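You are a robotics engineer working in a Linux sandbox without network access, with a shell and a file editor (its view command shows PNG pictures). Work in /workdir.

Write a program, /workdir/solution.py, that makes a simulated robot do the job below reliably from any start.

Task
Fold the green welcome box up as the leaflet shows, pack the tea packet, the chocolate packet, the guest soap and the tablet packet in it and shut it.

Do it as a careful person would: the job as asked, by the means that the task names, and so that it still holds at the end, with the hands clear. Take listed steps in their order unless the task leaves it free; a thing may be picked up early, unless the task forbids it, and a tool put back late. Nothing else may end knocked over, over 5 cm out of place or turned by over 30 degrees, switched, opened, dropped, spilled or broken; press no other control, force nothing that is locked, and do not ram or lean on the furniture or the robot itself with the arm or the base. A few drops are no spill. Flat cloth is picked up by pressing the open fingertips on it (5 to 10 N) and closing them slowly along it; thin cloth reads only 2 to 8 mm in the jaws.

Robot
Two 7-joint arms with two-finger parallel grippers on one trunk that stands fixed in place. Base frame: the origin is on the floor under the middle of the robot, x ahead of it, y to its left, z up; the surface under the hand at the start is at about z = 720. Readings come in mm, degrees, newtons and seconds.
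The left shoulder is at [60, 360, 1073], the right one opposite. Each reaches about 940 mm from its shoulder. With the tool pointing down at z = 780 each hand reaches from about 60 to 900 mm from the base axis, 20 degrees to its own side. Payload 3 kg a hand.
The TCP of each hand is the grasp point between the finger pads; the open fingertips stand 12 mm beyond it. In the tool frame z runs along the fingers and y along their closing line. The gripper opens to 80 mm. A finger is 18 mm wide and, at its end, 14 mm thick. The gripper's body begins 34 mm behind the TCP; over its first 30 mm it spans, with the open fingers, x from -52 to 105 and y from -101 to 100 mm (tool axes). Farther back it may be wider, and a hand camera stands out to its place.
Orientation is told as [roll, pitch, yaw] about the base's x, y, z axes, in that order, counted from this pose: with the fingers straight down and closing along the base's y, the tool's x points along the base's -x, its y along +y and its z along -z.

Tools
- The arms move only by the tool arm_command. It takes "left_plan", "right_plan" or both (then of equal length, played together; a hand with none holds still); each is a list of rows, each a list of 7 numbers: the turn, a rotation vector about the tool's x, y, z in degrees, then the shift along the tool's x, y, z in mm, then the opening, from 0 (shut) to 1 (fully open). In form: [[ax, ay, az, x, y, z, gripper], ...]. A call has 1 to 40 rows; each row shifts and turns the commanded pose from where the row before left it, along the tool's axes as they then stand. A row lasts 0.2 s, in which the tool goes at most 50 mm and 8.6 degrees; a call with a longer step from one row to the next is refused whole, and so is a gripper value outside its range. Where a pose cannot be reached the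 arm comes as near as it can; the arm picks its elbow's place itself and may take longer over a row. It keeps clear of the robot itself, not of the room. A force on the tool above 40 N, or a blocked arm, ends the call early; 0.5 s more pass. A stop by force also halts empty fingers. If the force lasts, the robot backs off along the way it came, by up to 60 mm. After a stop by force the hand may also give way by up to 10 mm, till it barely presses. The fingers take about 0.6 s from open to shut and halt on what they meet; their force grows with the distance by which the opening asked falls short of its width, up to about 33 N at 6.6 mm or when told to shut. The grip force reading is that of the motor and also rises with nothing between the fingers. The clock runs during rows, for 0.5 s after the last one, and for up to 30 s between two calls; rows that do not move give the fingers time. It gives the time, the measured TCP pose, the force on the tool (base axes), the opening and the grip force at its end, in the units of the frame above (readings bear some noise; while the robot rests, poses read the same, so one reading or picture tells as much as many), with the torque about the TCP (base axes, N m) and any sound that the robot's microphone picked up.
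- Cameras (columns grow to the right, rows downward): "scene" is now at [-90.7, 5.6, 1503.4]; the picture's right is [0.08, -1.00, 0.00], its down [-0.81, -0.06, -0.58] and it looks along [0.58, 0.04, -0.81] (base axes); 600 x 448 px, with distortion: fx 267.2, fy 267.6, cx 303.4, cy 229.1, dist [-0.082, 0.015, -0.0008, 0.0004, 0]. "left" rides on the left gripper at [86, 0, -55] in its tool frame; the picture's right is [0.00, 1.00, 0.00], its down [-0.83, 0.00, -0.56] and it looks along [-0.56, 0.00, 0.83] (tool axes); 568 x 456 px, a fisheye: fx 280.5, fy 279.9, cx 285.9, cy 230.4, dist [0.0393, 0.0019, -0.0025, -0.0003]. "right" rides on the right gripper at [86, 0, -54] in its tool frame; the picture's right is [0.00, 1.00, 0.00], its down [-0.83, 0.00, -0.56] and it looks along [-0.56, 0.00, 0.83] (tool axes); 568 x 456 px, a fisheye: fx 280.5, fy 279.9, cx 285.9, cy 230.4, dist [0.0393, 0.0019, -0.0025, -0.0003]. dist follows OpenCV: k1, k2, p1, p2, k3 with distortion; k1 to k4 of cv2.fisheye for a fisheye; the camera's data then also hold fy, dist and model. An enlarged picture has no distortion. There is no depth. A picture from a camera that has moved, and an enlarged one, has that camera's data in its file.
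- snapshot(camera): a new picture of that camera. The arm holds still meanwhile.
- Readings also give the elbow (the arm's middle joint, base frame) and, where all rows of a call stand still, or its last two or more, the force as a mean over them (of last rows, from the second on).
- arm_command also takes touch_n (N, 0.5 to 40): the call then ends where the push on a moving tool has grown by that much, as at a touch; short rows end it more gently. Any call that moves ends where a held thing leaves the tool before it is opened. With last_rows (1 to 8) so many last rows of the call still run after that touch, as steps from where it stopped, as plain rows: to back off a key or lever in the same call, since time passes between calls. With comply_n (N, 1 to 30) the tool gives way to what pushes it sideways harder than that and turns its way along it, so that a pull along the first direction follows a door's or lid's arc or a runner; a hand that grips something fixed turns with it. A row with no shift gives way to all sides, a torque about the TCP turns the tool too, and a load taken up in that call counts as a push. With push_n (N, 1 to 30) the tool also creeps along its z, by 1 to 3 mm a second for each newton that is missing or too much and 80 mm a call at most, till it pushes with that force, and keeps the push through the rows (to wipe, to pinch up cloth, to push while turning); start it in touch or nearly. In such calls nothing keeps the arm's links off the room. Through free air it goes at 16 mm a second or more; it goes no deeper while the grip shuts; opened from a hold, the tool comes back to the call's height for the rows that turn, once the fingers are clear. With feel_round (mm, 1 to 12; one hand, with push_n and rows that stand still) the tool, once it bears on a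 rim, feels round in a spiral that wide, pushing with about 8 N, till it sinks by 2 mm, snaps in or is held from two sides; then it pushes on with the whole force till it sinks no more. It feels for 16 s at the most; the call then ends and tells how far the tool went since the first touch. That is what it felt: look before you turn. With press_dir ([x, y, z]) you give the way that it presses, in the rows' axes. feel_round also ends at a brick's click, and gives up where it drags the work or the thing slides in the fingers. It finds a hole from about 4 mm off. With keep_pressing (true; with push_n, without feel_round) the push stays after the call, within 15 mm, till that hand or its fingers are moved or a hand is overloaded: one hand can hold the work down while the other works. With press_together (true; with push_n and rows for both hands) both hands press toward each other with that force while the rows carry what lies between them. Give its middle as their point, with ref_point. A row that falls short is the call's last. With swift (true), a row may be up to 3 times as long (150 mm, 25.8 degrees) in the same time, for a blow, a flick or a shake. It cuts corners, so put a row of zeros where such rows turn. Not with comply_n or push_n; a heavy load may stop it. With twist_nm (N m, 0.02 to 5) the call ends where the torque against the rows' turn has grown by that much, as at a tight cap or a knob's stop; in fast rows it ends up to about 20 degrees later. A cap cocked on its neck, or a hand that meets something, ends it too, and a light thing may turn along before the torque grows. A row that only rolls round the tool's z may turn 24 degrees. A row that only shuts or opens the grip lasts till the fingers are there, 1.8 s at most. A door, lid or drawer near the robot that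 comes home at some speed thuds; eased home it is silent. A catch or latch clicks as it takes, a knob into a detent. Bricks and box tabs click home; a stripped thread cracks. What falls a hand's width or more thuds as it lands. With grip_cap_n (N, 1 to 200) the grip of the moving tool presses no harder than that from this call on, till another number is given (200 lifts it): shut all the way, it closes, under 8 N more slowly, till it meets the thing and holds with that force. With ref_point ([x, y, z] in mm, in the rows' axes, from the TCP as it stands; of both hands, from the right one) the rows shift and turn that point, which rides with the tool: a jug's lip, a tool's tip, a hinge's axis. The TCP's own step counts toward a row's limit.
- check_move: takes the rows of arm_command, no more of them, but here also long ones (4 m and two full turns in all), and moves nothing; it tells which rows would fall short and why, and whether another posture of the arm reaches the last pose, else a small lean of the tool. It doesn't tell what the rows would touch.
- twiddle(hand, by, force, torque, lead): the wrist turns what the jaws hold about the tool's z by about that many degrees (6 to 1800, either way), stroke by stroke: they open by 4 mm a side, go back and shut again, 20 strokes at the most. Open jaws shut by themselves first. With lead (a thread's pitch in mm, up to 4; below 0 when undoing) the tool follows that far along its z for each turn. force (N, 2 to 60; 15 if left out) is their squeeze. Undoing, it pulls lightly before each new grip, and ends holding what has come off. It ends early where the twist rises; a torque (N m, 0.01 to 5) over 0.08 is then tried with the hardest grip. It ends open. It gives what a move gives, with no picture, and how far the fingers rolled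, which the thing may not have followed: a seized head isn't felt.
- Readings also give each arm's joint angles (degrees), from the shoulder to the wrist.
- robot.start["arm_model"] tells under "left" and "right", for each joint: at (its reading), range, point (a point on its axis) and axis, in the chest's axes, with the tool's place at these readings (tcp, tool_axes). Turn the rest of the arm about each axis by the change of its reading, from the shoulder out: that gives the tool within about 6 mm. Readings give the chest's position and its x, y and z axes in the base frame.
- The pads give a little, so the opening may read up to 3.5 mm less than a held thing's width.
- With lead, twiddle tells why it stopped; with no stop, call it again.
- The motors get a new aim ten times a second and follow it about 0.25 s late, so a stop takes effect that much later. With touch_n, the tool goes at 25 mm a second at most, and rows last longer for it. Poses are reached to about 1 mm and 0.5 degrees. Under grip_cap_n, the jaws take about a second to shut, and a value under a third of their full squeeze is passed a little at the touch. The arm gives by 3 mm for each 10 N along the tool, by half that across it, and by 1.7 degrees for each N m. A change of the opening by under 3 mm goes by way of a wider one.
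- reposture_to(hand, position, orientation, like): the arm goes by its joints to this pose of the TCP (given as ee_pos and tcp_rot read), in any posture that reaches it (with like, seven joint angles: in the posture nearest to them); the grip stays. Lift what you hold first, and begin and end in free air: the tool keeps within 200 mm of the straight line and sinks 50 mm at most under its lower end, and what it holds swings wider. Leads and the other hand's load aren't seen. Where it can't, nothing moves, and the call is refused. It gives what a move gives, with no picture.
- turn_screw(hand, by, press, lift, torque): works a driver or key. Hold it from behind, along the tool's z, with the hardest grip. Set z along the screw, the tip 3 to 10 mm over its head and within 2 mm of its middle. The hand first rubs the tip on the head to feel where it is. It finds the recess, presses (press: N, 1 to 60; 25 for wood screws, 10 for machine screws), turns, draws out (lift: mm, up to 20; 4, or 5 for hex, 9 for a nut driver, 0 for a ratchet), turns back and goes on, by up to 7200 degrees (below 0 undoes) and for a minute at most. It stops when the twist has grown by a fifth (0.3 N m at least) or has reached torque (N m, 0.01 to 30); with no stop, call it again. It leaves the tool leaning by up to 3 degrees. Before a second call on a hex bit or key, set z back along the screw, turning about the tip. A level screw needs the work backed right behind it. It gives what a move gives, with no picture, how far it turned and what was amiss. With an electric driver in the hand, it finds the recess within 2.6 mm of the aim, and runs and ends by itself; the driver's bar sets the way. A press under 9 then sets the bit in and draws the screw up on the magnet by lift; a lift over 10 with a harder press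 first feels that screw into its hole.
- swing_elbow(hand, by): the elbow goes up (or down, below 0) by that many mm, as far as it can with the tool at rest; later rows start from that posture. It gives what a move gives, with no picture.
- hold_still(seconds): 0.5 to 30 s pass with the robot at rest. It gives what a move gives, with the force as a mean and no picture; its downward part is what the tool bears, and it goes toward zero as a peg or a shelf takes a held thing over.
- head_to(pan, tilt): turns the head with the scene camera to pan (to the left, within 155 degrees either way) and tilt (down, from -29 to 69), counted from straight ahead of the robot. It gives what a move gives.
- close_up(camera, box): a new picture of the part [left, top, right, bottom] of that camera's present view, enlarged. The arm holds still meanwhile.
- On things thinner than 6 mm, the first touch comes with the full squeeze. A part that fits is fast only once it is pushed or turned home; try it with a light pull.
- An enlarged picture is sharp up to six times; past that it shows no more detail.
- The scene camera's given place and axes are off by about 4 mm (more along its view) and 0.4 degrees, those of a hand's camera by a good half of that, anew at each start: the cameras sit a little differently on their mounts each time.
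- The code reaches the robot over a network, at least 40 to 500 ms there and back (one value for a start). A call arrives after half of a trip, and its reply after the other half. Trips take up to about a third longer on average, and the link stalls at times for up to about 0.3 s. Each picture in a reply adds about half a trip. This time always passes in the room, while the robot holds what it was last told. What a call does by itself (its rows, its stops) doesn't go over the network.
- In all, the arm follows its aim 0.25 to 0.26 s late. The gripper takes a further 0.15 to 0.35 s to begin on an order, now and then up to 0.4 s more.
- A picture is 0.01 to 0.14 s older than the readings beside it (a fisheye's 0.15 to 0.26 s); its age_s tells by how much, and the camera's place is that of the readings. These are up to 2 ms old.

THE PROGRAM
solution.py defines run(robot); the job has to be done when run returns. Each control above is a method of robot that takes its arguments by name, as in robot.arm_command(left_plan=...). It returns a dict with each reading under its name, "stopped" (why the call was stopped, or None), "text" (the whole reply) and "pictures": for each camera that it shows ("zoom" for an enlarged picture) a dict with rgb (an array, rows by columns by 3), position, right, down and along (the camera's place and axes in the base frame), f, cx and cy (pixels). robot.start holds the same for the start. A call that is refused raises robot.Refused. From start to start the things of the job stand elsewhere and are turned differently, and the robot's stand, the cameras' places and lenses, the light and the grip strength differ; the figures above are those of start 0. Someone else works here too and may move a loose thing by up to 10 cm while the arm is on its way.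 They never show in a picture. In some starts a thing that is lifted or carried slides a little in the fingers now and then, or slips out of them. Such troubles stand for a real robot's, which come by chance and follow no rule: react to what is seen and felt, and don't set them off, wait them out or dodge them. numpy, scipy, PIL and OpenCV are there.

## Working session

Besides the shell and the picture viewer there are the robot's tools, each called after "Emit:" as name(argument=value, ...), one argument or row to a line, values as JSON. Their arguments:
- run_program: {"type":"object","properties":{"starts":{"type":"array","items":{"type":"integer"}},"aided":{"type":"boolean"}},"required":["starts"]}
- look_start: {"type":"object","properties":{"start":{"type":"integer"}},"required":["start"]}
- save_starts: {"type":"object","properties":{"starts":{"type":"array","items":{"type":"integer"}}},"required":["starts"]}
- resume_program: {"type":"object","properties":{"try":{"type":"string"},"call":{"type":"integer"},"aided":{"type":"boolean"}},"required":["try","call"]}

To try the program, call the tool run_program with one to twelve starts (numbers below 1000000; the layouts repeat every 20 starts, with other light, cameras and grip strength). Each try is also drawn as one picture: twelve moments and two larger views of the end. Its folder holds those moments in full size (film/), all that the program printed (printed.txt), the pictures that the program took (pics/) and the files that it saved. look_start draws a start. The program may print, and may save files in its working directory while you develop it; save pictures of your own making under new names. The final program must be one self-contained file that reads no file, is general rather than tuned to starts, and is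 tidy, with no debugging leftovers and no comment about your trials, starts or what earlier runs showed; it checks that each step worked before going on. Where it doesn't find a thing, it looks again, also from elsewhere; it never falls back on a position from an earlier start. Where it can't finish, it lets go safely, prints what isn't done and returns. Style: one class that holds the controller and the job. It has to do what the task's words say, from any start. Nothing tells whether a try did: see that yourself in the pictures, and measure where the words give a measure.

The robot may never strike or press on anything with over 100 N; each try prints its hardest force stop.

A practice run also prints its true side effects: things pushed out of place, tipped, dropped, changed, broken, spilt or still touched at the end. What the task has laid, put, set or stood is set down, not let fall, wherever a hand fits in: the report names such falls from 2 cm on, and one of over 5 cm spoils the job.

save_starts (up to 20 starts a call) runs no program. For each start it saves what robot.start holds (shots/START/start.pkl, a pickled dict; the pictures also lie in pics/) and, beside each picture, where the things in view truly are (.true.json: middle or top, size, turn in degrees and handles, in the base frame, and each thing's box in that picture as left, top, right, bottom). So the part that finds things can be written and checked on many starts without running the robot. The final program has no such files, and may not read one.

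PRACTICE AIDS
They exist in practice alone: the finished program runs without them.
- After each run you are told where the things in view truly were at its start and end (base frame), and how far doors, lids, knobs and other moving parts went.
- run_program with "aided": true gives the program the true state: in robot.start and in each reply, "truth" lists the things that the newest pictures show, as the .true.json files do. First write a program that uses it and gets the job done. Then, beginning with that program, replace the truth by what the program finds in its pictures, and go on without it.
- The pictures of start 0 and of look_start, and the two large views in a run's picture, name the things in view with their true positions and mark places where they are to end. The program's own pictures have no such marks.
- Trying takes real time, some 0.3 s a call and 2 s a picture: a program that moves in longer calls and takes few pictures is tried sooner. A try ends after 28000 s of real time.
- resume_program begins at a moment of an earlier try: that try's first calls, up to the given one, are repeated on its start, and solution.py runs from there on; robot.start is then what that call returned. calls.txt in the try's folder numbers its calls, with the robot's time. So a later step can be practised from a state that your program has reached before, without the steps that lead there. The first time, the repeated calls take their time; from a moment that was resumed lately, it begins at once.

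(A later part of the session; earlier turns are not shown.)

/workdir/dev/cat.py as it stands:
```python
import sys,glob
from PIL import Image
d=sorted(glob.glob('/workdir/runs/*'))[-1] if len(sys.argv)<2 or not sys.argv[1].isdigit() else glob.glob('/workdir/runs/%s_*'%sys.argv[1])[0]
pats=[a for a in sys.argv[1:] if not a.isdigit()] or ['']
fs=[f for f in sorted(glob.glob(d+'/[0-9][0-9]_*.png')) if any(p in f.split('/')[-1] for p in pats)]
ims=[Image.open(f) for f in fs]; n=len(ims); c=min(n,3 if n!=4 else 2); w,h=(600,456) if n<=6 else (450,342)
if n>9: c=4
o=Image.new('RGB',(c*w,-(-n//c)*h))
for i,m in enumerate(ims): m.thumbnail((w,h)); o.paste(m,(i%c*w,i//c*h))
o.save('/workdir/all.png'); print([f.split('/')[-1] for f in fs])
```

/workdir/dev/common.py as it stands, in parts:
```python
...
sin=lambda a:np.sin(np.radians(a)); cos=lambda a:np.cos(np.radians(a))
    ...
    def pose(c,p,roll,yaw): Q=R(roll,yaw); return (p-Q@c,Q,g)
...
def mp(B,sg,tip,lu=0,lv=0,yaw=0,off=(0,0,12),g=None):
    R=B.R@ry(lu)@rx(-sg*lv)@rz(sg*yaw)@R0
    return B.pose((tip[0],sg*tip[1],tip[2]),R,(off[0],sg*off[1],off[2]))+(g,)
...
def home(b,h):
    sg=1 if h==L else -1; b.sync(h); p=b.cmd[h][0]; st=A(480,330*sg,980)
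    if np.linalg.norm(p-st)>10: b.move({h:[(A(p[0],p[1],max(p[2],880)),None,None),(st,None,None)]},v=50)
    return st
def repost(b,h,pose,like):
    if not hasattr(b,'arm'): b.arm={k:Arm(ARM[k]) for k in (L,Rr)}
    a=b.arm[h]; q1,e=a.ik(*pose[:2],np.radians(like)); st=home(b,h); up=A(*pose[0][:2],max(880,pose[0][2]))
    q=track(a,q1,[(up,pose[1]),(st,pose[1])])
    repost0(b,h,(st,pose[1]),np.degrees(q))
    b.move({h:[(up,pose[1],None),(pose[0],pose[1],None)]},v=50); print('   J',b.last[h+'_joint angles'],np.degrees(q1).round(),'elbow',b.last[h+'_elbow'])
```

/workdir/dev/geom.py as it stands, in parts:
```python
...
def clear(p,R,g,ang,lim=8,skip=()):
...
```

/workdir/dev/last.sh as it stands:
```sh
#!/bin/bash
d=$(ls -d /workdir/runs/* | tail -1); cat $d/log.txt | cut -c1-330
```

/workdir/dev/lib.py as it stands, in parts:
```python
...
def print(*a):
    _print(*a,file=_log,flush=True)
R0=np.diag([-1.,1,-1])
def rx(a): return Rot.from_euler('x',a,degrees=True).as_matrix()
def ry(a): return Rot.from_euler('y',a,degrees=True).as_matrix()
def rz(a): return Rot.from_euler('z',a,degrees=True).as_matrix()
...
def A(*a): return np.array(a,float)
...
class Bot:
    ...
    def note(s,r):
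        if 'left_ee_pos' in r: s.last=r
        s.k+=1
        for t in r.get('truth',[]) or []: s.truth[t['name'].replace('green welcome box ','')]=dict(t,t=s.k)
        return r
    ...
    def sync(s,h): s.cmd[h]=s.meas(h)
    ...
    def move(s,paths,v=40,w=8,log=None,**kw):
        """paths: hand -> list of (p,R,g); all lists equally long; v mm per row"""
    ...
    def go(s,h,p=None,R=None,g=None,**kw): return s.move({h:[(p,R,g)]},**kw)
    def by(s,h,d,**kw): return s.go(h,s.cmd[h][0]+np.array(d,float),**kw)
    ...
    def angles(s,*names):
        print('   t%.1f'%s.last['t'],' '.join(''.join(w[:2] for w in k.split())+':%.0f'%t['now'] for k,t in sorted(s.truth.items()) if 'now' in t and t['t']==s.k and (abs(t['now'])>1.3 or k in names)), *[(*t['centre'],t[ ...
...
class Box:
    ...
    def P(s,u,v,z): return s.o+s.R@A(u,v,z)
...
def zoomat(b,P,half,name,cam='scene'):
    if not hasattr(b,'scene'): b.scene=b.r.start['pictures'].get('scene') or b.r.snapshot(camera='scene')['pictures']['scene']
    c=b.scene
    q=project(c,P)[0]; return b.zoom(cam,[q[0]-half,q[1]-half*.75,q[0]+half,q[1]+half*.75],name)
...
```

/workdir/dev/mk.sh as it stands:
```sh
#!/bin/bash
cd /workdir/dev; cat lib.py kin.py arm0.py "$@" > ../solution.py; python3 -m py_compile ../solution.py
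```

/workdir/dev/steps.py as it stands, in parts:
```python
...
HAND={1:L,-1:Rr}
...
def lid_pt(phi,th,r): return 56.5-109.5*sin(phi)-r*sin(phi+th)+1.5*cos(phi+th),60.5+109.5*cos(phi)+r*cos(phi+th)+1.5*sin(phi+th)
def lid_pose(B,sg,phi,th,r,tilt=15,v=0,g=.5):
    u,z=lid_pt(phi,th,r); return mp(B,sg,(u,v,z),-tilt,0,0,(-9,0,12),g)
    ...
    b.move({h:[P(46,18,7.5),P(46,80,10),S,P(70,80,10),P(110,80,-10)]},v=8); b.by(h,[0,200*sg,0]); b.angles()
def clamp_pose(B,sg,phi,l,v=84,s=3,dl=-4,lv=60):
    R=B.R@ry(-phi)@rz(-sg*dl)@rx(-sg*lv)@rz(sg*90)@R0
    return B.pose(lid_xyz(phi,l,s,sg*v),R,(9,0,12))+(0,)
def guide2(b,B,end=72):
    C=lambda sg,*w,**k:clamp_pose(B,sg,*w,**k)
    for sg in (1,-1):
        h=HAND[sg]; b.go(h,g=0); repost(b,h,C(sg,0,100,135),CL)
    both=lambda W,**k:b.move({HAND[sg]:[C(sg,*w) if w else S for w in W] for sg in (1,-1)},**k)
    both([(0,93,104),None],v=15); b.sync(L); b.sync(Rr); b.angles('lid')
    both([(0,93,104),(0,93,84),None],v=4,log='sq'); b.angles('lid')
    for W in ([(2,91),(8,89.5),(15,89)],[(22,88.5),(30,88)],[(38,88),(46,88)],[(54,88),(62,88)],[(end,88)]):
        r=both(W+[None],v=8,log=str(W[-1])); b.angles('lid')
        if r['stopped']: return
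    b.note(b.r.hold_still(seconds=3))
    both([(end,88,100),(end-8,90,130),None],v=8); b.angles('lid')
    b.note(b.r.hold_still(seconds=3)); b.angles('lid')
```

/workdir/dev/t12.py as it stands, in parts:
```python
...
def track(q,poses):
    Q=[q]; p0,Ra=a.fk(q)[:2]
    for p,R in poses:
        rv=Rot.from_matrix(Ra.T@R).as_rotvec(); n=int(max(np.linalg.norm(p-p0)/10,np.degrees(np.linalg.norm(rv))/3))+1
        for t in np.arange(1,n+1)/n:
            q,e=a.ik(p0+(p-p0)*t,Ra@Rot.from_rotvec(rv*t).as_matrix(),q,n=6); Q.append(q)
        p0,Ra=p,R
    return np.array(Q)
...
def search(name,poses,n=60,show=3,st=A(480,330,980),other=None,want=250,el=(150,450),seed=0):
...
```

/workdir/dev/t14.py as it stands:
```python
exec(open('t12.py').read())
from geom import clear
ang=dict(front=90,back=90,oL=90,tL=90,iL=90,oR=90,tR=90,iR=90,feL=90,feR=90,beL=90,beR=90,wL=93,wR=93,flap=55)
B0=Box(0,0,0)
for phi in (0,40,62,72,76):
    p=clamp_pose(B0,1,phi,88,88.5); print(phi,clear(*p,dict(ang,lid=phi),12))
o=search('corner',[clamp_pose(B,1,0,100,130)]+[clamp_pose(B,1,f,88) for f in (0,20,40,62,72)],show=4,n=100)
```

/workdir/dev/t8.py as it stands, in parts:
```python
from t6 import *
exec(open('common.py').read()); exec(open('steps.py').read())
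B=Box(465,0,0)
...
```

```bash
cd /workdir/dev; python3 - <<'E'
s=open('steps.py').read()
s=s.replace("""def clamp_pose(B,sg,phi,l,v=84,s=3,dl=-4,lv=60):
    R=B.R@ry(-phi)""","""CL=[20,16,-9,138,90,59,31]
def clamp_pose(B,sg,phi,l,v=84,s=3,dl=-4,lv=55):
    R=B.R@ry(-np.interp(phi,[0,25,75],[0,25,35]))""")
open('steps.py','w').write(s)
E
python3 t14.py
cat > e46.py <<'E'
def run(robot):
    b=Bot(robot); B=Box(468,1,0)
    guide2(b,B)
    zoomat(b,B.P(0,0,60),60,'end')
E
./mk.sh common.py steps.py e46.py && echo OK
```

```text
0 {'tip+/lid': 2.4, 'tip+/wL': 0.5, 'tip-/lid': 1.2, 'tip-/wL': 0.2}
40 {'tip+/lid': 2.4, 'tip+/wL': -0.1, 'tip-/lid': 1.2, 'tip-/wL': 0.2}
62 {'tip+/lid': 2.4, 'tip+/wL': -0.1, 'tip-/lid': 1.3, 'tip-/wL': 0.3}
72 {'tip+/lid': 2.4, 'tip+/feL': 6.4, 'tip+/wL': -0.1, 'tip+/oL': 2.4, 'tip+/tL': 2.4, 'tip+/iL': 5.7, 'tip-/lid': 1.3, 'tip-/wL': 0.3, 'tip-/oL': 10.2, 'tip-/tL': 10.2}
76 {'tip+/lid': 2.4, 'tip+/feL': 1.6, 'tip+/wL': -0.1, 'tip+/oL': -2.6, 'tip+/tL': -2.6, 'tip+/iL': 1.9, 'shank+/oL': 9.3, 'shank+/tL': 9.3, 'tip-/lid': 1.3, 'tip-/feL': 11.1, 'tip-/wL': 0.3, 'tip-/oL': 4.4, 'tip-/tL': 4.4, 'tip-/iL': 7.8}
corner
  m 21/30 step 3.9 elb 143..279 gap 999 [ 75.  31. -65. 138.  99.  76.  36.] [ 84.  36. -53. 153. 143.  76. -12.] [  86.   20. -104.  143.   69.   86.   35.] [338. 220. 966.]
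  m 22/28 step 4.3 elb 190..434 gap 999 [ 62.  22. -50. 138.  94.  66.  35.] [ 69.  28. -41. 152. 139.  70. -19.] [ 52. -12. -66. 146.  50.  62.  47.] [348. 223. 970.]
  m 22/28 step 4.4 elb 209..417 gap 999 [ 55.  19. -43. 138.  92.  63.  34.] [ 62.  25. -35. 152. 138.  67. -22.] [ 44.  -9. -59. 146.  53.  64.  46.] [351. 224. 971.]
  m 23/28 step 4.6 elb 227..406 gap 999 [ 47.  17. -35. 138.  91.  60.  34.] [ 54.  23. -28. 151. 137.  65. -24.] [ 35.  -8. -50. 145.  54.  66.  44.] [355. 225. 972.]
OK
```

```bash
cd /workdir/dev; sed -i 's/^CL=.*/CL=[30,14,-18,138,88,56,34]/; s/def guide2(b,B,end=72)/def guide2(b,B,end=70)/' steps.py; ./mk.sh common.py steps.py e46.py && echo OK
```

```text
OK
```

Emit:
resume_program(
  try="074_start0",
  call=327,
  aided=true,
)

```text
start 0: the program ran to its end; ended at 699 s after 18 calls; force stops 0; side effects: none; picture: runs/075_start0/film.png
truly, at the start (base frame, mm): green welcome box middle [365.0, 25.0, 721.0], turned -89.0 degrees; tea packet middle [620.0, 201.0, 731.0], turned 140.0 degrees; green welcome box inside top [369.0, 25.0, 723.0], turned -89.0 degrees; chocolate packet middle [545.0, 311.0, 728.0], turned -176.0 degrees; guest soap middle [633.0, -224.0, 729.0], turned -53.0 degrees; tablet packet middle [533.0, -238.0, 729.0], turned 161.0 degrees; green welcome box right lid wing middle [539.0, -80.0, 721.0], turned to 0.0 degrees (shut 90.0, open 0.0); green welcome box right back ear middle [453.0, -93.0, 721.0], turned to 0.0 degrees (shut 90.0, open 0.0); welcome box leaflet middle [800.0, -64.0, 853.0], turned -91.0 degrees; green welcome box right inner wall middle [370.0, -169.0, 721.0], turned to 0.0 degrees (shut 90.0, open 0.0); green welcome box left back ear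 middle [447.0, 147.0, 721.0], turned to 0.0 degrees (shut 90.0, open 0.0); green welcome box right wall top middle [369.0, -136.0, 721.0], turned to 0.0 degrees (shut 90.0, open 0.0); green welcome box left lid wing middle [533.0, 138.0, 721.0], turned to 0.0 degrees (shut 90.0, open 0.0); green welcome box left inner wall middle [360.0, 218.0, 721.0], turned to 0.0 degrees (shut 90.0, open 0.0); green welcome box left wall top middle [361.0, 185.0, 721.0], turned to 0.0 degrees (shut 90.0, open 0.0); green welcome box right outer wall middle [368.0, -103.0, 721.0], turned to -0.0 degrees (shut 90.0, open 0.0)
truly, at the end (base frame, mm): green welcome box middle [470.0, 1.0, 721.0], turned -90.0 degrees; tea packet middle [467.0, 34.0, 734.0], turned -179.0 degrees; green welcome box inside top [474.0, 1.0, 723.0], turned -90.0 degrees; chocolate packet middle [468.0, 38.0, 753.0], turned 180.0 degrees; guest soap middle [467.0, -38.0, 732.0], turned -1.0 degrees; tablet packet middle [476.0, -39.0, 751.0], turned -178.0 degrees; green welcome box left lid wing middle [470.0, 89.0, 807.0], turned to 87.4 degrees (shut 90.0, open 0.0); green welcome box right lid wing middle [472.0, -87.0, 807.0], turned to 87.5 degrees (shut 90.0, open 0.0); green welcome box left wall top middle [469.0, 96.0, 781.0], turned to 86.2 degrees (shut 90.0, open 0.0); green welcome box right wall top middle [471.0, -94.0, 781.0], turned to 82.8 degrees (shut 90.0, open 0.0); green welcome box left outer wall middle [469.0, 100.0, 751.0], turned to 89.5 degrees (shut 90.0, open 0.0); green welcome box right outer wall middle [471.0, -97.0, 751.0], turned to 89.6 degrees (shut 90.0, open 0.0); green welcome box right inner wall middle [471.0, -90.0, 752.0], turned to 96.5 degrees (shut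 90.0, open 0.0); green welcome box left inner wall middle [469.0, 93.0, 752.0], turned to 93.1 degrees (shut 90.0, open 0.0); green welcome box lid middle [488.0, 1.0, 821.0], turned to 41.5 degrees (shut 90.0, open 0.0); green welcome box tuck flap middle [424.0, 1.0, 864.0], turned to 40.5 degrees (shut 90.0, open 0.0)
truly, parts that move: green welcome box right lid wing turns from 90 (shut) to 0 (open) degrees: 0 at the start, 0 to 129.9 on the way, 87.5 at the end; green welcome box right back ear turns from 90 (shut) to 0 (open) degrees: 0 at the start, 0 to 0 on the way, 0 at the end; green welcome box right inner wall turns from 90 (shut) to 0 (open) degrees: 0 at the start, 0 to 96.5 on the way, 96.5 at the end; green welcome box left back ear turns from 90 (shut) to 0 (open) degrees: 0 at the start, 0 to 0 on the way, 0 at the end; green welcome box right wall top turns from 90 (shut) to 0 (open) degrees: 0 at the start, 0 to 82.8 on the way, 82.8 at the end; green welcome box left lid wing turns from 90 (shut) to 0 (open) degrees: 0 at the start, 0 to 98.9 on the way, 87.4 at the end; green welcome box left inner wall turns from 90 (shut) to 0 (open) degrees: 0 at the start, 0 to 93.1 on the way, 93.1 at the end; green welcome box left wall top turns from 90 (shut) to 0 (open) degrees: 0 at the start, 0 to 86.2 on the way, 86.2 at the end
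```

```bash
cd /workdir/dev; ./last.sh; python3 cat.py
```

```text
repost left [14.8, -5.4, -29.9, 145.1, 56.7, 68.3, 42.8] [ 0.4 -0.1  0.1] 
   J [30.2, 15.3, -18.6, 137.5, 87.5, 56.4, 34.5] [ 30.  15. -18. 138.  87.  56.  34.] elbow [209.6, 303.1, 1357.8]
repost right [16.9, -5.5, -32.1, 145.1, 56.6, 68.2, 43.2] [-0.1  0.   0.2] 
   J [28.6, 14.7, -16.7, 138.2, 87.6, 55.4, 33.9] [ 30.  15. -18. 138.  88.  56.  34.] elbow [210.0, -305.5, 1359.7]
   t678.6 leinwa:93 leliwi:75 leouwa:90 lewato:86 li:-1 riinwa:96 riliwi:74 riouwa:90 riwato:83 tufl:40 (468.0, 1.0, 721.0, -90.0, 0)
t680.6 sq l [520.7 104.4 873.8] err[0.2 4.4 0.8] 0.2d F[ 0.   8.7 -0.8] g0.1 r [ 521.5 -102.1  871.9] err[ 1.  -4.1 -1.1] 0.3d F[ 0.1 -9.1  0.7] g0.0 
   t680.6 leinwa:93 leliwi:95 leouwa:90 lewato:86 li:-1 riinwa:96 riliwi:95 riouwa:90 riwato:83 tufl:40 (469.0, 1.0, 722.0, -90.0, 0)
t682.5 (15, 89) l [497.1 104.3 865.8] err[-0.6  4.3  0.9] 0.5d F[0.8 6.3 1.9] g0.1 r [ 499.4 -101.9  865.9] err[ 1.7 -3.9  1. ] 0.3d F[ 1.  -7.7  4. ] g0.0 
   t682.5 leinwa:93 leliwi:95 leouwa:90 lewato:86 li:13 riinwa:96 riliwi:96 riouwa:90 riwato:83 tufl:40 (469.0, 1.0, 721.0, -90.0, 0)
t684.1 (30, 88) l [477.2 103.9 856.3] err[0.  3.9 2. ] 0.6d F[-0.6  9.8  4.4] g0.1 r [ 478.7 -101.8  855. ] err[ 1.5 -3.8  0.7] 0.4d F[  0.  -10.3   4.3] g0.0 
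   t684.1 leinwa:93 leliwi:99 leouwa:90 lewato:86 li:27 riinwa:96 riliwi:99 riouwa:90 riwato:83 tufl:40 (469.0, 1.0, 721.0, -90.0, 0)
t685.8 (46, 88) l [457.4 103.6 839.2] err[-1.   3.6  0.7] 0.6d F[-0.5  7.2  0.4] g0.1 r [ 459.8 -102.   838.1] err[ 1.4 -4.  -0.4] 0.1d F[ 1. -9.  1.] g0.0 
   t685.8 lefrea:90 leinwa:93 leliwi:99 leouwa:90 lewato:86 li:44 riinwa:96 riliwi:98 riouwa:90 riwato:83 (470.0, 1.0, 721.0, -90.0, 0)
t687.4 (62, 88) l [444.3 103.8 818.3] err[-0.5  3.8  0.1] 0.4d F[-0.2  6.8  1.8] g0.1 r [ 446.5 -101.7  817.5] err[ 1.7 -3.7 -0.7] 0.2d F[ 1.3 -6.8  1.4] g0.0 
   t687.4 lefrea:90 leinwa:93 leliwi:99 leouwa:90 lewato:86 li:60 riinwa:96 riliwi:99 riouwa:90 riwato:83 (470.0, 1.0, 721.0, -90.0, 0)
t688.6 (70, 88) l [439.3 103.8 806.6] err[-0.9  3.8 -0.2] 0.6d F[ 0.   8.1 -1.2] g0.1 r [ 441.4 -101.5  805.7] err[ 1.2 -3.5 -1.1] 0.1d F[ 1.1 -8.   1.3] g0.0 
   t688.6 lefrea:90 leinwa:93 leliwi:99 leouwa:90 lewato:86 li:68 riinwa:96 riliwi:99 riouwa:90 riwato:83 (470.0, 1.0, 721.0, -90.0, 0)
   t694.7 lefrea:90 leinwa:93 leliwi:87 leouwa:90 lewato:86 li:42 riinwa:96 riliwi:88 riouwa:90 riwato:83 (470.0, 1.0, 721.0, -90.0, 0)
   t698.3 lefrea:90 leinwa:93 leliwi:87 leouwa:90 lewato:86 li:42 riinwa:96 riliwi:88 riouwa:90 riwato:83 (470.0, 1.0, 721.0, -90.0, 0)
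['01_end.png']
```

```bash
cd /workdir/dev; cat >> steps.py <<'E'
def stop_pose(B,sg,u,z,yaw=180,lv=10): return mp(B,sg,(u,0,z),20,lv,yaw,(-9,0,12),.8)
E
cat > t14.py <<'E'
exec(open('t12.py').read())
from geom import clear
ang=dict(front=90,back=90,oL=90,tL=90,iL=90,oR=90,tR=90,iR=90,feL=90,feR=90,beL=90,beR=90,wL=88,wR=88,flap=55,lid=38)
B0=Box(0,0,0)
for w in ((75,120),(66,60),(58.3,48)):
    p=stop_pose(B0,1,*w); print(w,p[0],clear(*p,ang,25))
E=lambda u,z,t:mp(B,sg,(u,0,z),-t,0,0,(-9,0,12),.5)
f=search('front',[lid_pose(B,1,*w) for w in ((41,30,42),(55,80,42),(62,112,40))]+[E(-62,19,0)],show=3,n=60)
Q=track(np.radians(f[0][6]),[p[:2] for p in [lid_pose(B,1,*w) for w in ((41,30,42),(55,80,42),(62,112,40))]+[E(-62,19,0)]])
o=search('stop',[stop_pose(B,1,80,130),stop_pose(B,1,58,48)],show=6,n=100,other=Q[::5])
E
python3 t14.py
```

```text
(75, 120) [ 87.   2. 848.] {}
(66, 60) [ 78.   2. 788.] {'body/lid': 20.0, 'body/wL': 19.9, 'tip+/back': 10.8, 'tip+/lid': 10.9, 'tip-/back': 5.4, 'tip-/lid': 7.6, 'shank-/back': 12.1, 'shank-/lid': 12.1}
(58.3, 48) [ 71.   2. 776.] {'body/back': 17.0, 'body/lid': 6.7, 'body/beL': 20.3, 'body/wL': 6.6, 'body/oL': 16.4, 'body/tL': 17.7, 'body/iL': 19.1, 'block/lid': 13.7, 'tip+/back': 2.2, 'tip+/lid': 4.5, 'shank+/back': 12.4, 'shank+/lid': 12.1, 'tip-/back': -2.0, 'tip-/lid': 4.5, 'shank-/back': 2.0, 'shank-/lid': 3.0}
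front
  m 18/13 step 3.4 elb 265..361 gap 999 [ 11.   9.  34. 143. -40.  24.  81.] [ 10.  35.  31. 133. -49.  23.  82.] [  4. -19.   0. 159.  -2.  25.   6.] [381.  87. 958.]
  m 22/13 step 3.9 elb 250..377 gap 999 [ 22.   8.  24. 143. -37.  23.  79.] [ 16.  33.  25. 133. -41.  21.  77.] [ 11. -20.  -8. 159.  -8.  25.  10.] [374.  86. 958.]
  m 30/14 step 4.9 elb 202..447 gap 999 [ 60.   7. -14. 144. -27.  21.  72.] [ 37.  30.   8. 136. -14.  15.  58.] [ 40. -24. -40. 158. -33.  30.  28.] [347.  74. 958.]
stop
  m 49/22 step 1.8 elb 332..393 gap 186 [  -8.   44.   45.  103.  -12.   56. -139.] [  -5.   50.   40.  106.  -16.   47. -139.] [ -54.   -6.   54.  134.   15.   70. -187.] [540.  95. 981.]
  m 52/23 step 1.6 elb 313..368 gap 180 [  -3.   40.   38.  103.   -6.   56. -144.] [  -0.   47.   35.  106.   -9.   46. -143.] [ -38.   -4.   38.  134.   13.   70. -186.] [536.  90. 983.]
  m 43/40 step 2.9 elb 361..490 gap 195 [ -15.   50.   54.  103.  -23.   58. -133.] [ -12.   56.   48.  105.  -27.   50. -132.] [ -96.   25.   99.  134.  -13.   70. -164.] [546. 103. 977.]
  m 56/24 step 1.6 elb 284..354 gap 172 [   7.   37.   27.  103.    4.   55. -150.] [   9.   43.   25.  106.    2.   46. -150.] [ -20.   -3.   20.  134.   12.   69. -185.] [531.  81. 986.]
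  m 53/25 step 1.6 elb 257..359 gap 166 [  17.   34.   16.  103.   12.   56. -155.] [  18.   41.   16.  106.   12.   46. -156.] [  -5.   -3.    5.  134.   11.   69. -184.] [527.  73. 989.]
  m 39/40 step 2.3 elb 378..544 gap 200 [ -19.   54.   58.  102.  -29.   60. -129.] [ -16.   60.   53.  105.  -34.   52. -128.] [ -93.   37.   97.  134.  -23.   73. -155.] [550. 106. 975.]
```

```bash
cd /workdir/dev; python3 - <<'E'
s=open('steps.py').read()
i=s.index('def stop_pose(')
s=s[:i]+'''def stop_pose(B,sg,u,z,lv=15,lu=30): return mp(B,sg,(u,10,z),lu,lv,180,(-9,0,12),1)
'''
open('steps.py','w').write(s)
E
cat > t14.py <<'E'
exec(open('t12.py').read())
from geom import clear
ang=dict(front=90,back=90,oL=90,tL=90,iL=90,oR=90,tR=90,iR=90,feL=90,feR=90,beL=90,beR=90,wL=88,wR=88,flap=55,lid=38)
B0=Box(0,0,0)
for w in ((75,120),(66,60),(58.3,44)):
    p=stop_pose(B0,1,*w); print(w,p[0],clear(*p,ang,12))
E=lambda u,z,t:mp(B,sg,(u,22,z),-t,0,0,(-9,0,12),.3)
W=[lid_pose(B,1,*w,v=22) for w in ((41,30,42),(55,80,42),(62,112,40))]+[E(-62,19,5)]
f=search('front',W,show=3,n=60)
Q=track(np.radians([22,8,24,143,-37,23,79]),[p[:2] for p in W])
o=search('stop',[stop_pose(B,1,80,130),stop_pose(B,1,58,44)],show=6,n=100,other=Q[::5])
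E
python3 t14.py
```

```text
(75, 120) [ 89.  13. 846.] {}
(66, 60) [ 80.  13. 786.] {'tip-/back': 1.5, 'tip-/lid': 7.0, 'shank-/back': 7.5, 'shank-/lid': 7.5}
(58.3, 44) [ 72.  13. 770.] {'body/back': 9.4, 'body/lid': 6.2, 'body/wL': 6.0, 'body/oL': 8.6, 'body/tL': 10.6, 'tip+/back': 5.6, 'tip+/lid': 8.3, 'tip-/back': -4.1, 'tip-/lid': 10.0, 'shank-/back': -0.3, 'shank-/lid': 6.8, 'shank-/wL': 11.0}
front
  m 27/14 step 2.8 elb 220..426 gap 999 [ 48.   5.  -4. 147. -31.  20.  73.] [ 37.  28.   4. 139. -32.  10.  72.] [ 33. -22. -32. 158. -26.  28.  23.] [348. 106. 954.]
  m 27/13 step 2.7 elb 227..415 gap 999 [ 42.   5.   2. 147. -32.  20.  74.] [ 34.  29.   7. 139. -37.  11.  76.] [ 28. -21. -27. 159. -22.  27.  20.] [353. 107. 954.]
  m 27/14 step 3.2 elb 211..444 gap 999 [ 57.   5. -13. 147. -29.  20.  72.] [ 42.  28.   1. 140. -25.   9.  67.] [ 39. -24. -39. 158. -32.  29.  27.] [341. 103. 953.]
stop
  m 42/30 step 1.6 elb 360..437 gap 249 [ -14.   51.   49.   99.   -9.   64. -141.] [ -11.   57.   45.  101.  -13.   55. -142.] [ -69.    8.   68.  128.    8.   79. -179.] [570. 119. 965.]
  m 45/27 step 1.6 elb 343..405 gap 241 [  -9.   47.   44.   99.   -3.   63. -145.] [  -7.   54.   40.  101.   -6.   54. -146.] [ -51.    5.   50.  127.   11.   80. -182.] [567. 114. 968.]
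  m 49/26 step 1.6 elb 320..378 gap 229 [  -3.   43.   36.   99.    4.   63. -150.] [  -1.   50.   33.  102.    2.   54. -151.] [ -35.    4.   33.  127.   13.   80. -183.] [564. 108. 972.]
  m 37/43 step 2.1 elb 382..505 gap 256 [ -19.   56.   56.   98.  -17.   65. -136.] [ -16.   62.   51.  101.  -21.   56. -137.] [ -84.   28.   86.  128.   -9.   79. -163.] [573. 125. 961.]
  m 52/25 step 1.6 elb 295..369 gap 215 [   4.   40.   27.   98.   11.   64. -154.] [   6.   47.   25.  101.   10.   55. -156.] [ -21.    3.   19.  127.   13.   80. -184.] [562. 101. 975.]
  m 32/37 step 1.8 elb 404..571 gap 262 [ -23.   62.   62.   98.  -26.   67. -131.] [ -20.   67.   56.  100.  -30.   59. -132.] [ -85.   44.   90.  127.  -22.   83. -151.] [577. 130. 957.]
```

```bash
cd /workdir/dev; python3 - <<'E'
s=open('steps.py').read()
i=s.index('def stop_pose(')
s=s[:i]+'''def stop_pose(B,sg,u,z,lv=15,lu=30): return B.pose((u,10*sg,z),B.R@rx(-sg*lv)@ry(lu)@rz(180)@R0,(-9,0,12))+(1,)
def backstop(b,B,sg):
    h=HAND[sg]; b.go(h,g=1); repost(b,h,stop_pose(B,sg,85,130),[-13,50,48,99,-8,64,-142])
    b.move({h:[stop_pose(B,sg,66,44),S]},v=20); b.sync(h); b.move({h:[stop_pose(B,sg,58.5,44),S]},v=4); b.angles()
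def tuck(b,B,sg,f0,t0):
    h=HAND[sg]; Lp=lambda *w,**k:lid_pose(B,sg,*w,v=22,g=.3,**k); b.go(h,g=.3)
    p=Lp(f0,t0,42); repost(b,h,(p[0]+A(0,0,30),p[1]),[42,5,2,147,-32,20,74])
    b.move({h:[p]},v=10)
    for W in ([(46,52,42),(50,65,42)],[(53,80,42)],[(55,92,41),(56,102,40)],[(58,112,39)],[(62,113,38)],[(66,112,38)]):
        r=b.move({h:[Lp(*w) for w in W]+[S]},v=6,log=str(W[-1])); b.angles()
        if r['stopped'] or abs(b.truth['lid']['now']-W[-1][0])>12: return False
    E=lambda u,z,t:mp(B,sg,(u,22,z),-t,0,0,(-9,0,12),.3)
    for w in ((-52,62,5),(-61,60,3),(-62,45,0),(-62,30,0),(-62,19,0)):
        r=b.move({h:[E(*w),S]},v=6,log=str(w)); b.angles()
    b.note(b.r.hold_still(seconds=3)); b.by(h,[-10,0,80],v=15); b.angles(); b.note(b.r.hold_still(seconds=5)); b.angles()
'''
open('steps.py','w').write(s)
E
python3 t14.py | head -12
cat > e47.py <<'E'
def run(robot):
    b=Bot(robot); B=Box(470,1,0)
    home(b,L); backstop(b,B,-1); tuck(b,B,1,41.5,40)
    zoomat(b,B.P(0,0,60),60,'end')
E
./mk.sh common.py steps.py e47.py && echo OK; tail -3 ../runs/075_start0/calls.txt
```

```text
(75, 120) [ 89.  12. 846.] {}
(66, 60) [ 80.  12. 786.] {'tip-/back': 8.0}
(58.3, 44) [ 72.  12. 770.] {'body/oL': 11.7, 'tip+/back': 0.3, 'tip+/lid': 1.4, 'tip-/back': 0.3, 'shank-/back': 8.3}
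front
  m 27/14 step 2.8 elb 220..426 gap 999 [ 48.   5.  -4. 147. -31.  20.  73.] [ 37.  28.   4. 139. -32.  10.  72.] [ 33. -22. -32. 158. -26.  28.  23.] [348. 106. 954.]
  m 27/13 step 2.7 elb 227..415 gap 999 [ 42.   5.   2. 147. -32.  20.  74.] [ 34.  29.   7. 139. -37.  11.  76.] [ 28. -21. -27. 159. -22.  27.  20.] [353. 107. 954.]
  m 27/14 step 3.2 elb 211..444 gap 999 [ 57.   5. -13. 147. -29.  20.  72.] [ 42.  28.   1. 140. -25.   9.  67.] [ 39. -24. -39. 158. -32.  29.  27.] [341. 103. 953.]
stop
  m 40/26 step 1.8 elb 360..445 gap 252 [ -14.   52.   50.   96.  -12.   67. -147.] [ -11.   59.   46.   99.  -16.   58. -147.] [ -72.   11.   72.  127.    4.   80. -183.] [576. 113. 966.]
  m 44/21 step 1.6 elb 339..405 gap 240 [  -8.   48.   44.   96.   -5.   66. -151.] [  -6.   55.   40.   99.   -8.   57. -152.] [ -51.    5.   50.  127.    9.   81. -188.] [573. 108. 970.]
  m 48/20 step 1.6 elb 316..378 gap 227 [  -2.   44.   36.   96.    2.   66. -156.] [  -0.   51.   33.  100.    0.   57. -157.] [ -34.    4.   33.  127.   11.   81. -189.] [570. 102. 973.]
  m 35/41 step 2.0 elb 382..524 gap 258 [ -18.   58.   58.   96.  -21.   69. -142.] [ -16.   64.   52.   99.  -25.   60. -142.] [ -83.   33.   87.  126.  -14.   82. -166.] [580. 119. 962.]
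OK
343 698.3 s hold_still
344 698.4 s snapshot
345 698.6 s close_up
```

Emit:
resume_program(
  try="075_start0",
  call=343,
  aided=true,
)

```text
start 0: the program ran to its end; ended at 750 s after 27 calls; force stops 0; side effects: wb box back is still touched; wb box flap is still touched; picture: runs/076_start0/film.png
truly, at the start (base frame, mm): green welcome box middle [365.0, 25.0, 721.0], turned -89.0 degrees; tea packet middle [620.0, 201.0, 731.0], turned 140.0 degrees; green welcome box inside top [369.0, 25.0, 723.0], turned -89.0 degrees; chocolate packet middle [545.0, 311.0, 728.0], turned -176.0 degrees; guest soap middle [633.0, -224.0, 729.0], turned -53.0 degrees; tablet packet middle [533.0, -238.0, 729.0], turned 161.0 degrees; green welcome box right lid wing middle [539.0, -80.0, 721.0], turned to 0.0 degrees (shut 90.0, open 0.0); green welcome box right back ear middle [453.0, -93.0, 721.0], turned to 0.0 degrees (shut 90.0, open 0.0); welcome box leaflet middle [800.0, -64.0, 853.0], turned -91.0 degrees; green welcome box right inner wall middle [370.0, -169.0, 721.0], turned to 0.0 degrees (shut 90.0, open 0.0); green welcome box left back ear middle [447.0, 147.0, 721.0], turned to 0.0 degrees (shut 90.0, open 0.0); green welcome box right wall top middle [369.0, -136.0, 721.0], turned to 0.0 degrees (shut 90.0, open 0.0); green welcome box left lid wing middle [533.0, 138.0, 721.0], turned to 0.0 degrees (shut 90.0, open 0.0); green welcome box left inner wall middle [360.0, 218.0, 721.0], turned to 0.0 degrees (shut 90.0, open 0.0); green welcome box left wall top middle [361.0, 185.0, 721.0], turned to 0.0 degrees (shut 90.0, open 0.0); green welcome box right outer wall middle [368.0, -103.0, 721.0], turned to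 -0.0 degrees (shut 90.0, open 0.0)
truly, at the end (base frame, mm): green welcome box middle [472.0, 1.0, 721.0], turned -90.0 degrees; chocolate packet middle [471.0, 38.0, 753.0], turned 179.0 degrees; guest soap middle [469.0, -39.0, 732.0], turned -2.0 degrees; tablet packet middle [478.0, -39.0, 751.0], turned -179.0 degrees; green welcome box back wall middle [528.0, 0.0, 751.0], turned to 91.3 degrees (shut 90.0, open 0.0); green welcome box tuck flap middle [422.0, 1.0, 842.0], turned to 68.1 degrees (shut 90.0, open 0.0); green welcome box lid middle [486.0, 1.0, 817.0], turned to 46.9 degrees (shut 90.0, open 0.0); green welcome box front wall middle [416.0, 1.0, 751.0], turned to 91.3 degrees (shut 90.0, open 0.0); green welcome box right inner wall middle [471.0, -91.0, 752.0], turned to 96.5 degrees (shut 90.0, open 0.0); green welcome box right lid wing middle [470.0, -87.0, 801.0], turned to 87.8 degrees (shut 90.0, open 0.0); green welcome box left lid wing middle [472.0, 89.0, 801.0], turned to 87.8 degrees (shut 90.0, open 0.0); green welcome box right wall top middle [471.0, -94.0, 781.0], turned to 82.8 degrees (shut 90.0, open 0.0); green welcome box right outer wall middle [471.0, -98.0, 751.0], turned to 89.6 degrees (shut 90.0, open 0.0); green welcome box left wall top middle [472.0, 96.0, 781.0], turned to 86.2 degrees (shut 90.0, open 0.0); green welcome box left outer wall middle [473.0, 99.0, 751.0], turned to 89.5 degrees (shut 90.0, open 0.0); welcome box leaflet middle [800.0, -64.0, 853.0], turned -91.0 degrees
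truly, parts that move: green welcome box right lid wing turns from 90 (shut) to 0 (open) degrees: 0 at the start, 0 to 99.4 on the way, 87.8 at the end; green welcome box right back ear turns from 90 (shut) to 0 (open) degrees: 0 at the start, 0 to 0 on the way, 0 at the end; green welcome box right inner wall turns from 90 (shut) to 0 (open) degrees: 0 at the start, 0 to 96.5 on the way, 96.5 at the end; green welcome box left back ear turns from 90 (shut) to 0 (open) degrees: 0 at the start, 0 to 0 on the way, 0 at the end; green welcome box right wall top turns from 90 (shut) to 0 (open) degrees: 0 at the start, 0 to 82.8 on the way, 82.8 at the end; green welcome box left lid wing turns from 90 (shut) to 0 (open) degrees: 0 at the start, 0 to 98.9 on the way, 87.8 at the end; green welcome box left inner wall turns from 90 (shut) to 0 (open) degrees: 0 at the start, 0 to 93.1 on the way, 93.1 at the end; green welcome box left wall top turns from 90 (shut) to 0 (open) degrees: 0 at the start, 0 to 86.2 on the way, 86.2 at the end
```

```bash
cd /workdir/dev; ./last.sh; python3 cat.py
```

```text
repost right [-60.6, 7.0, 60.0, 126.7, 7.6, 80.3, -186.2] [ 0.4 -0.2 -0.3] 
   J [-11.1, 52.5, 48.1, 93.1, -10.5, 68.6, -148.2] [ -11.   52.   48.   94.  -11.   68. -148.] elbow [353.0, -353.0, 1220.5]
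   t715.0 bawa:91 frwa:90 leinwa:93 leliwi:87 lewato:86 li:42 riinwa:96 riliwi:88 riouwa:90 riwato:83 (470.0, 1.0, 721.0, -90.0, 0)
repost left [25.7, -20.8, -24.2, 158.7, -20.6, 26.7, 19.0] [ 0.3 -0.5  0.6] 
   J [36.1, 1.8, 8.4, 146.9, -28.3, 22.7, 70.2] [ 42.   2.   3. 147. -28.  23.  70.] elbow [127.6, 299.3, 1385.0]
t725.0 (50, 65, 42) l [391.8  22.8 845.6] err[-0.3 -0.2  1.8] 0.5d F[-1.3 -0.9  1.7] g24.1 
   t725.0 bawa:91 frwa:90 leliwi:88 lewato:86 li:50 riinwa:96 riliwi:88 riouwa:90 riwato:83 tufl:61 (470.0, 1.0, 721.0, -90.0, 0)
t726.5 (53, 80, 42) l [395.4  22.1 829.6] err[-0.1 -0.9  1.5] 0.6d F[-1.9  0.1  1.1] g24.1 
   t726.5 bawa:91 frwa:90 leliwi:88 lewato:86 li:54 riinwa:96 riliwi:88 riouwa:90 riwato:83 tufl:74 (472.0, 1.0, 721.0, -90.0, 0)
t728.1 (56, 102, 40) l [406.5  22.3 815.1] err[-1.  -0.7  0.6] 0.5d F[-3.5  0.1  2. ] g24.1 
   t728.1 bawa:91 frwa:90 leliwi:88 lewato:86 li:57 riinwa:96 riliwi:88 riouwa:90 riwato:83 tufl:98 (472.0, 1.0, 721.0, -90.0, 0)
t729.3 (58, 112, 39) l [411.7  22.3 811.2] err[-1.9 -0.7  1.6] 0.5d F[-4.5 -0.4  1.8] g24.1 
   t729.3 bawa:91 frwa:90 leinwa:93 leliwi:88 lewato:86 li:58 riinwa:96 riliwi:88 riwato:83 tufl:108 (472.0, 1.0, 721.0, -90.0, 0)
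t730.6 (62, 113, 38) l [412.2  22.1 805.1] err[-1.  -0.9  1.7] 0.5d F[-2.9 -0.8  1.2] g24.0 
   t730.6 bawa:91 frwa:90 leinwa:93 leliwi:88 lewato:86 li:60 riinwa:96 riliwi:88 riwato:83 tufl:110 (472.0, 1.0, 721.0, -90.0, 0)
t731.8 (66, 112, 38) l [410.5  22.  798.3] err[-1.3 -1.   1.9] 0.5d F[-3.8 -0.3  2. ] g24.0 
   t731.8 bawa:91 frwa:90 leinwa:93 leliwi:88 leouwa:90 lewato:86 li:64 riinwa:96 riliwi:88 tufl:109 (472.0, 1.0, 721.0, -90.0, 0)
t733.0 (-52, 62, 5) l [407.8  22.5 795.1] err[-0.2 -0.5  1.9] 0.3d F[-2.4 -0.9  0.9] g24.0 
   t733.0 bawa:91 frwa:90 leinwa:93 leliwi:88 leouwa:90 lewato:86 li:55 riinwa:96 riliwi:88 tufl:104 (472.0, 1.0, 721.0, -90.0, 0)
t734.3 (-61, 60, 3) l [398.6  22.  794. ] err[-0.8 -1.   2.5] 0.4d F[-1.6 -0.3  0.7] g24.0 
   t734.3 bawa:91 frwa:90 leinwa:93 leliwi:88 lewato:86 li:56 riinwa:96 riliwi:88 riwato:83 tufl:93 (472.0, 1.0, 721.0, -90.0, 0)
t735.7 (-62, 45, 0) l [397.9  22.4 780.3] err[-1.1 -0.6  3.3] 0.5d F[-4.1  0.5  3.7] g23.9 
   t735.7 bawa:91 frwa:90 leinwa:93 leliwi:88 lewato:86 li:65 riinwa:96 riliwi:88 riwato:83 tufl:91 (473.0, 1.0, 721.0, -91.0, 0)
t737.1 (-62, 30, 0) l [398.3  22.2 764.4] err[-0.7 -0.8  2.4] 0.5d F[-2.7  2.2  2.8] g23.8 
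   t737.1 bawa:91 frwa:91 leinwa:93 leliwi:88 leouwa:90 lewato:86 li:73 riinwa:96 riliwi:88 tufl:90 (473.0, 1.0, 721.0, -91.0, 0)
t738.4 (-62, 19, 0) l [397.6  21.9 757.5] err[-1.4 -1.1  6.5] 0.9d F[-6.4  0.1 12.6] g23.9 
   t738.4 bawa:91 frwa:91 leinwa:93 leliwi:89 leouwa:90 lewato:86 li:76 riinwa:96 riliwi:89 tufl:87 (473.0, 1.0, 721.0, -91.0, 0)
   t743.8 bawa:91 frwa:91 leliwi:88 lewato:86 li:47 riinwa:96 riliwi:88 riouwa:90 riwato:83 tufl:68 (472.0, 1.0, 721.0, -90.0, 0)
   t749.4 bawa:91 frwa:91 leliwi:88 lewato:86 li:47 riinwa:96 riliwi:88 riouwa:90 riwato:83 tufl:68 (472.0, 1.0, 721.0, -90.0, 0)
['01_end.png']
```

```bash
cd /workdir/dev; python3 - <<'E'
s=open('steps.py').read()
s=s.replace("B.pose((u,10*sg,z),B.R@rx(-sg*lv)","B.pose((u,0*sg,z),B.R@rx(-sg*lv)")
s+='''def tuck_R(B,sg,tw,lv=24): return B.R@rz(sg*tw)@rx(-sg*lv)@R0
def tuck_pose(B,sg,phi,th,r=31,tw=13):
    R=tuck_R(B,sg,tw); u,z=lid_pt(phi,th,r); n=B.R@A(cos(phi+th),0,sin(phi+th)); p,_=B.pose((u,25*sg,z),R,(-9,40*sg,12))
    return p+n*max(0,-14*sg*(R[:,1]@n)),R,1
def top_pose(B,sg,phi,tw,dz=0):
    return B.pose((59.5-109.5*sin(phi),-45*sg,62+109.5*cos(phi)+dz),tuck_R(B,sg,tw),(0,-40*sg,12))+(1,)
def tuck2(b,B,sg,f0,t0):
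    h=HAND[sg]; Lp=lambda *w:tuck_pose(B,sg,*w); b.go(h,g=1)
    p=Lp(f0,t0); repost(b,h,(p[0]+A(0,0,30),p[1]),TK)
    b.move({h:[p]},v=10)
    for W in ([(46,52),(50,65)],[(53,80)],[(55,92),(56,104)],[(58,114)],[(63,116)],[(69,114)]):
        r=b.move({h:[Lp(*w) for w in W]+[S]},v=6,log=str(W[-1])); b.angles()
        if r['stopped'] or abs(b.truth['lid']['now']-W[-1][0])>12: return False
    for w in ((69,21),(70,29),(76,29),(83,29),(90,29),(90,29,-4)):
        r=b.move({h:[top_pose(B,sg,*w),S]},v=6,w=4,log=str(w)); b.angles()
    b.note(b.r.hold_still(seconds=4)); b.by(h,[-10,0,80],v=15); b.angles(); b.note(b.r.hold_still(seconds=5)); b.angles()
TK=[20,15,10,140,0,30,50]
'''
open('steps.py','w').write(s)
E
cat > t14.py <<'E'
exec(open('t12.py').read())
from geom import clear
ang=dict(front=90,back=90,oL=90,tL=90,iL=90,oR=90,tR=90,iR=90,feL=90,feR=90,beL=90,beR=90,wL=88,wR=88)
B0=Box(0,0,0)
for w in ((41,40),(53,80),(56,104),(58,114),(63,116),(69,114)):
    p=tuck_pose(B0,1,*w); print(w,p[0],clear(*p,dict(ang,lid=w[0],flap=w[1]),8))
for w in ((69,13),(69,21),(70,29),(80,29),(90,29)):
    p=top_pose(B0,1,*w); print(w,p[0],clear(*p,dict(ang,lid=w[0],flap=np.interp(w[0],[69,90],[104,90])),8))
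W=[tuck_pose(B,1,*w) for w in ((41,30),(55,80),(69,112))]+[top_pose(B,1,90,29)]
Qs=track(np.radians([-13,50,48,99,-8,64,-142]),[stop_pose(B,1,58,44)[:2]])[-1:]
f=search('front',W,show=4,n=60,other=Qs)
E
python3 t14.py;  grep -n "" ../runs/076_start0/calls.txt | tail -28 | head -10
```

```text
(41, 40) [-46.  -8. 903.] {'tip+/flap': -1.5}
(53, 80) [-58.  -8. 855.] {'tip+/flap': 0.4}
(56, 104) [-48.  -8. 840.] {'body/lid': -0.9, 'body/flap': -1.0, 'tip+/flap': 0.1, 'shank+/flap': 6.2, 'tip-/lid': 2.5, 'tip-/flap': 2.4}
(58, 114) [-44.  -8. 835.] {'body/lid': -5.6, 'body/flap': -5.0, 'body/wL': 3.2, 'tip+/flap': 0.3, 'shank+/lid': 6.6, 'shank+/flap': 3.1, 'tip-/lid': 0.6, 'tip-/flap': 0.7}
(63, 116) [-45.  -8. 826.] {'body/lid': -7.8, 'body/flap': -5.8, 'body/wL': -0.1, 'tip+/flap': 0.4, 'shank+/lid': 2.9, 'shank+/flap': 1.2, 'tip-/lid': 0.3, 'tip-/flap': 0.1}
(69, 114) [-47.  -8. 816.] {'body/lid': -8.0, 'body/flap': -6.1, 'body/wL': -1.6, 'tip+/front': 1.6, 'tip+/flap': 0.3, 'shank+/lid': 0.8, 'shank+/flap': 0.2, 'tip-/lid': 0.0, 'tip-/flap': 0.1}
(69, 13) [-52.  -5. 816.] {'body/lid': -6.3, 'body/flap': -4.3, 'body/wL': 2.4, 'tip+/front': 1.6, 'tip+/flap': -0.1, 'shank+/lid': 5.5, 'shank+/flap': 2.1, 'tip-/lid': 0.2, 'tip-/flap': 0.0}
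(69, 21) [-58.  -6. 816.] {'body/lid': 5.4, 'body/flap': 5.4, 'tip+/front': 7.1, 'tip-/lid': 0.0, 'tip-/flap': 0.1}
(70, 29) [-63.  -9. 814.] {'tip-/lid': 0.0, 'tip-/flap': 0.1}
(80, 29) [-68.  -9. 796.] {'tip-/lid': 0.0, 'tip-/flap': 0.1}
(90, 29) [-70.  -9. 777.] {'tip-/front': 0.7, 'tip-/lid': 0.0, 'tip-/flap': 0.1}
front
  m 32/17 step 4.5 elb 151..447 gap 249 [ 77.   8. -28. 142.  57.  17.   9.] [ 74.  30. -18. 131. 114.  10. -23.] [ 43. -22. -46. 153.  13.  38.   1.] [299.  -2. 980.]
  m 32/17 step 5.1 elb 159..434 gap 249 [ 69.   7. -21. 142.  56.  16.  10.] [ 68.  29. -12. 130. 116.   7. -27.] [ 38. -20. -41. 153.  17.  39.  -2.] [303.  -5. 982.]
  m 31/18 step 6.1 elb 168..418 gap 249 [ 61.   7. -12. 143.  54.  16.  11.] [ 60.  29.  -5. 129. 118.   4. -31.] [ 32. -18. -35. 153.  21.  40.  -5.] [309.  -8. 985.]
  m 32/17 step 3.9 elb 138..467 gap 249 [ 88.   9. -39. 142.  60.  19.   7.] [ 83.  32. -27. 132. 113.  14. -19.] [ 49. -24. -53. 153.   7.  38.   5.] [294.   2. 977.]
343:343 698.3 s hold_still
344:344 700.5 s arm_command
345:345 702.1 s arm_command
346:346 704.2 s arm_command
347:347 709.5 s reposture_to
348:348 711.9 s arm_command
349:349 713.8 s arm_command
350:350 715.0 s arm_command
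351:351 716.2 s arm_command
352:352 719.4 s reposture_to
```

```bash
cd /workdir/dev; sed -i 's/def tuck_R(B,sg,tw,lv=24): return B.R@rz(sg\*tw)@rx(-sg\*lv)@R0/def tuck_R(B,sg,tw,lv=24): return B.R@rz(sg*tw)@rx(-sg*lv)@ry(-np.interp(tw,[13,29],[7,0]))@R0/' steps.py; sed -i 's/show=4,n=60/show=8,n=120/' t14.py; python3 t14.py
```

```text
(41, 40) [-48.  -9. 902.] {'tip+/flap': -3.1}
(53, 80) [-59.  -9. 854.] {'tip+/flap': 0.4}
(56, 104) [-49.  -9. 839.] {'body/lid': 5.3, 'body/flap': 5.3, 'tip+/flap': 0.1, 'tip-/lid': 2.0, 'tip-/flap': 1.9}
(58, 114) [-45.  -9. 834.] {'body/lid': -1.1, 'body/flap': -1.0, 'tip+/flap': 0.3, 'shank+/flap': 5.2, 'tip-/lid': -0.4, 'tip-/flap': -0.7}
(63, 116) [-46.  -9. 825.] {'body/lid': -3.6, 'body/flap': -3.6, 'body/wL': 5.9, 'tip+/flap': 0.4, 'shank+/lid': 6.9, 'shank+/flap': 3.4, 'tip-/lid': -1.6, 'tip-/flap': -1.2}
(69, 114) [-49.  -9. 815.] {'body/lid': -5.1, 'body/flap': -4.2, 'body/wL': 4.2, 'tip+/front': 0.8, 'tip+/flap': 0.5, 'shank+/lid': 4.8, 'shank+/flap': 2.3, 'tip-/lid': -1.3, 'tip-/flap': -1.7}
(69, 13) [-53.  -5. 816.] {'body/lid': -1.5, 'body/flap': -0.9, 'tip+/front': 2.2, 'tip+/flap': 0.1, 'shank+/flap': 4.7, 'tip-/lid': -0.2, 'tip-/flap': -0.3}
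(69, 21) [-58.  -7. 816.] {'tip+/front': 7.5, 'tip-/lid': -0.2, 'tip-/flap': 0.0}
(70, 29) [-63.  -9. 814.] {'tip-/lid': 0.0, 'tip-/flap': 0.1}
(80, 29) [-68.  -9. 796.] {'tip-/lid': 0.0, 'tip-/flap': 0.1}
(90, 29) [-70.  -9. 777.] {'tip-/front': 0.7, 'tip-/lid': 0.0, 'tip-/flap': 0.1}
front
  m 30/13 step 5.5 elb 163..434 gap 262 [ 70.   8. -18. 144.  56.   7.  12.] [ 64.  29.  -8. 130. 117.   6. -29.] [ 35. -22. -37. 157.  18.  30.  -2.] [306.  -7. 983.]
  m 30/13 step 5.4 elb 154..447 gap 262 [ 78.   8. -26. 144.  59.   8.  10.] [ 72.  30. -15. 131. 115.   9. -25.] [ 39. -24. -42. 158.  13.  29.   2.] [300.  -3. 981.]
  m 29/14 step 6.5 elb 177..413 gap 261 [ 58.   7.  -6. 145.  52.   5.  15.] [ 53.  29.   2. 128. 122.   2. -37.] [ 27. -20. -28. 157.  25.  31.  -6.] [317. -12. 988.]
  m 29/14 step 7.2 elb 183..402 gap 255 [ 52.   7.  -0. 145.  50.   5.  17.] [ 49.  30.   6. 127. 125.   0. -42.] [ 22. -19. -23. 157.  28.  32.  -9.] [323. -14. 990.]
  m 31/13 step 5.3 elb 141..464 gap 262 [ 90.  10. -37. 143.  63.   9.   7.] [ 81.  31. -25. 132. 113.  13. -20.] [ 44. -26. -47. 158.   7.  28.   6.] [295.   1. 978.]
  m 13/17 step 4.0 elb 245..328 gap 262 [ 14.   8.  35. 148.  29.   1.  33.] [ 18.  34.  34. 145.  32. -20.  39.] [-18. -18.  18. 155.  46.  39. -22.] [270.  76. 943.]
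  m 11/16 step 3.3 elb 252..350 gap 262 [ 23.   8.  27. 147.  36.   2.  28.] [ 14.  36.  39. 143.  43. -22.  28.] [ -6. -18.   6. 155.  42.  37. -18.] [268.  60. 949.]
  m 13/17 step 5.0 elb 241..307 gap 262 [  8.   9.  40. 148.  23.   1.  38.] [ 20.  33.  30. 145.  25. -20.  47.] [-29. -20.  29. 154.  50.  42. -24.] [273.  86. 940.]
```

```bash
cd /workdir/dev; sed -i 's/^TK=.*/TK=[66,8,-14,144,55,7,13]/' steps.py; cat > e47.py <<'E'
def run(robot):
    b=Bot(robot); B=Box(471,1,0)
    tuck2(b,B,1,41.5,40)
    b.by(Rr,[15,0,0],v=8); b.by(Rr,[10,0,100]); home(b,Rr); home(b,L); b.note(b.r.hold_still(seconds=10)); b.angles()
    zoomat(b,B.P(0,0,60),40,'end')
E
./mk.sh common.py steps.py e47.py && echo OK
```

```text
OK
```

Emit:
resume_program(
  try="076_start0",
  call=350,
  aided=true,
)

```text
start 0: the simulator could not run this start; take another
```

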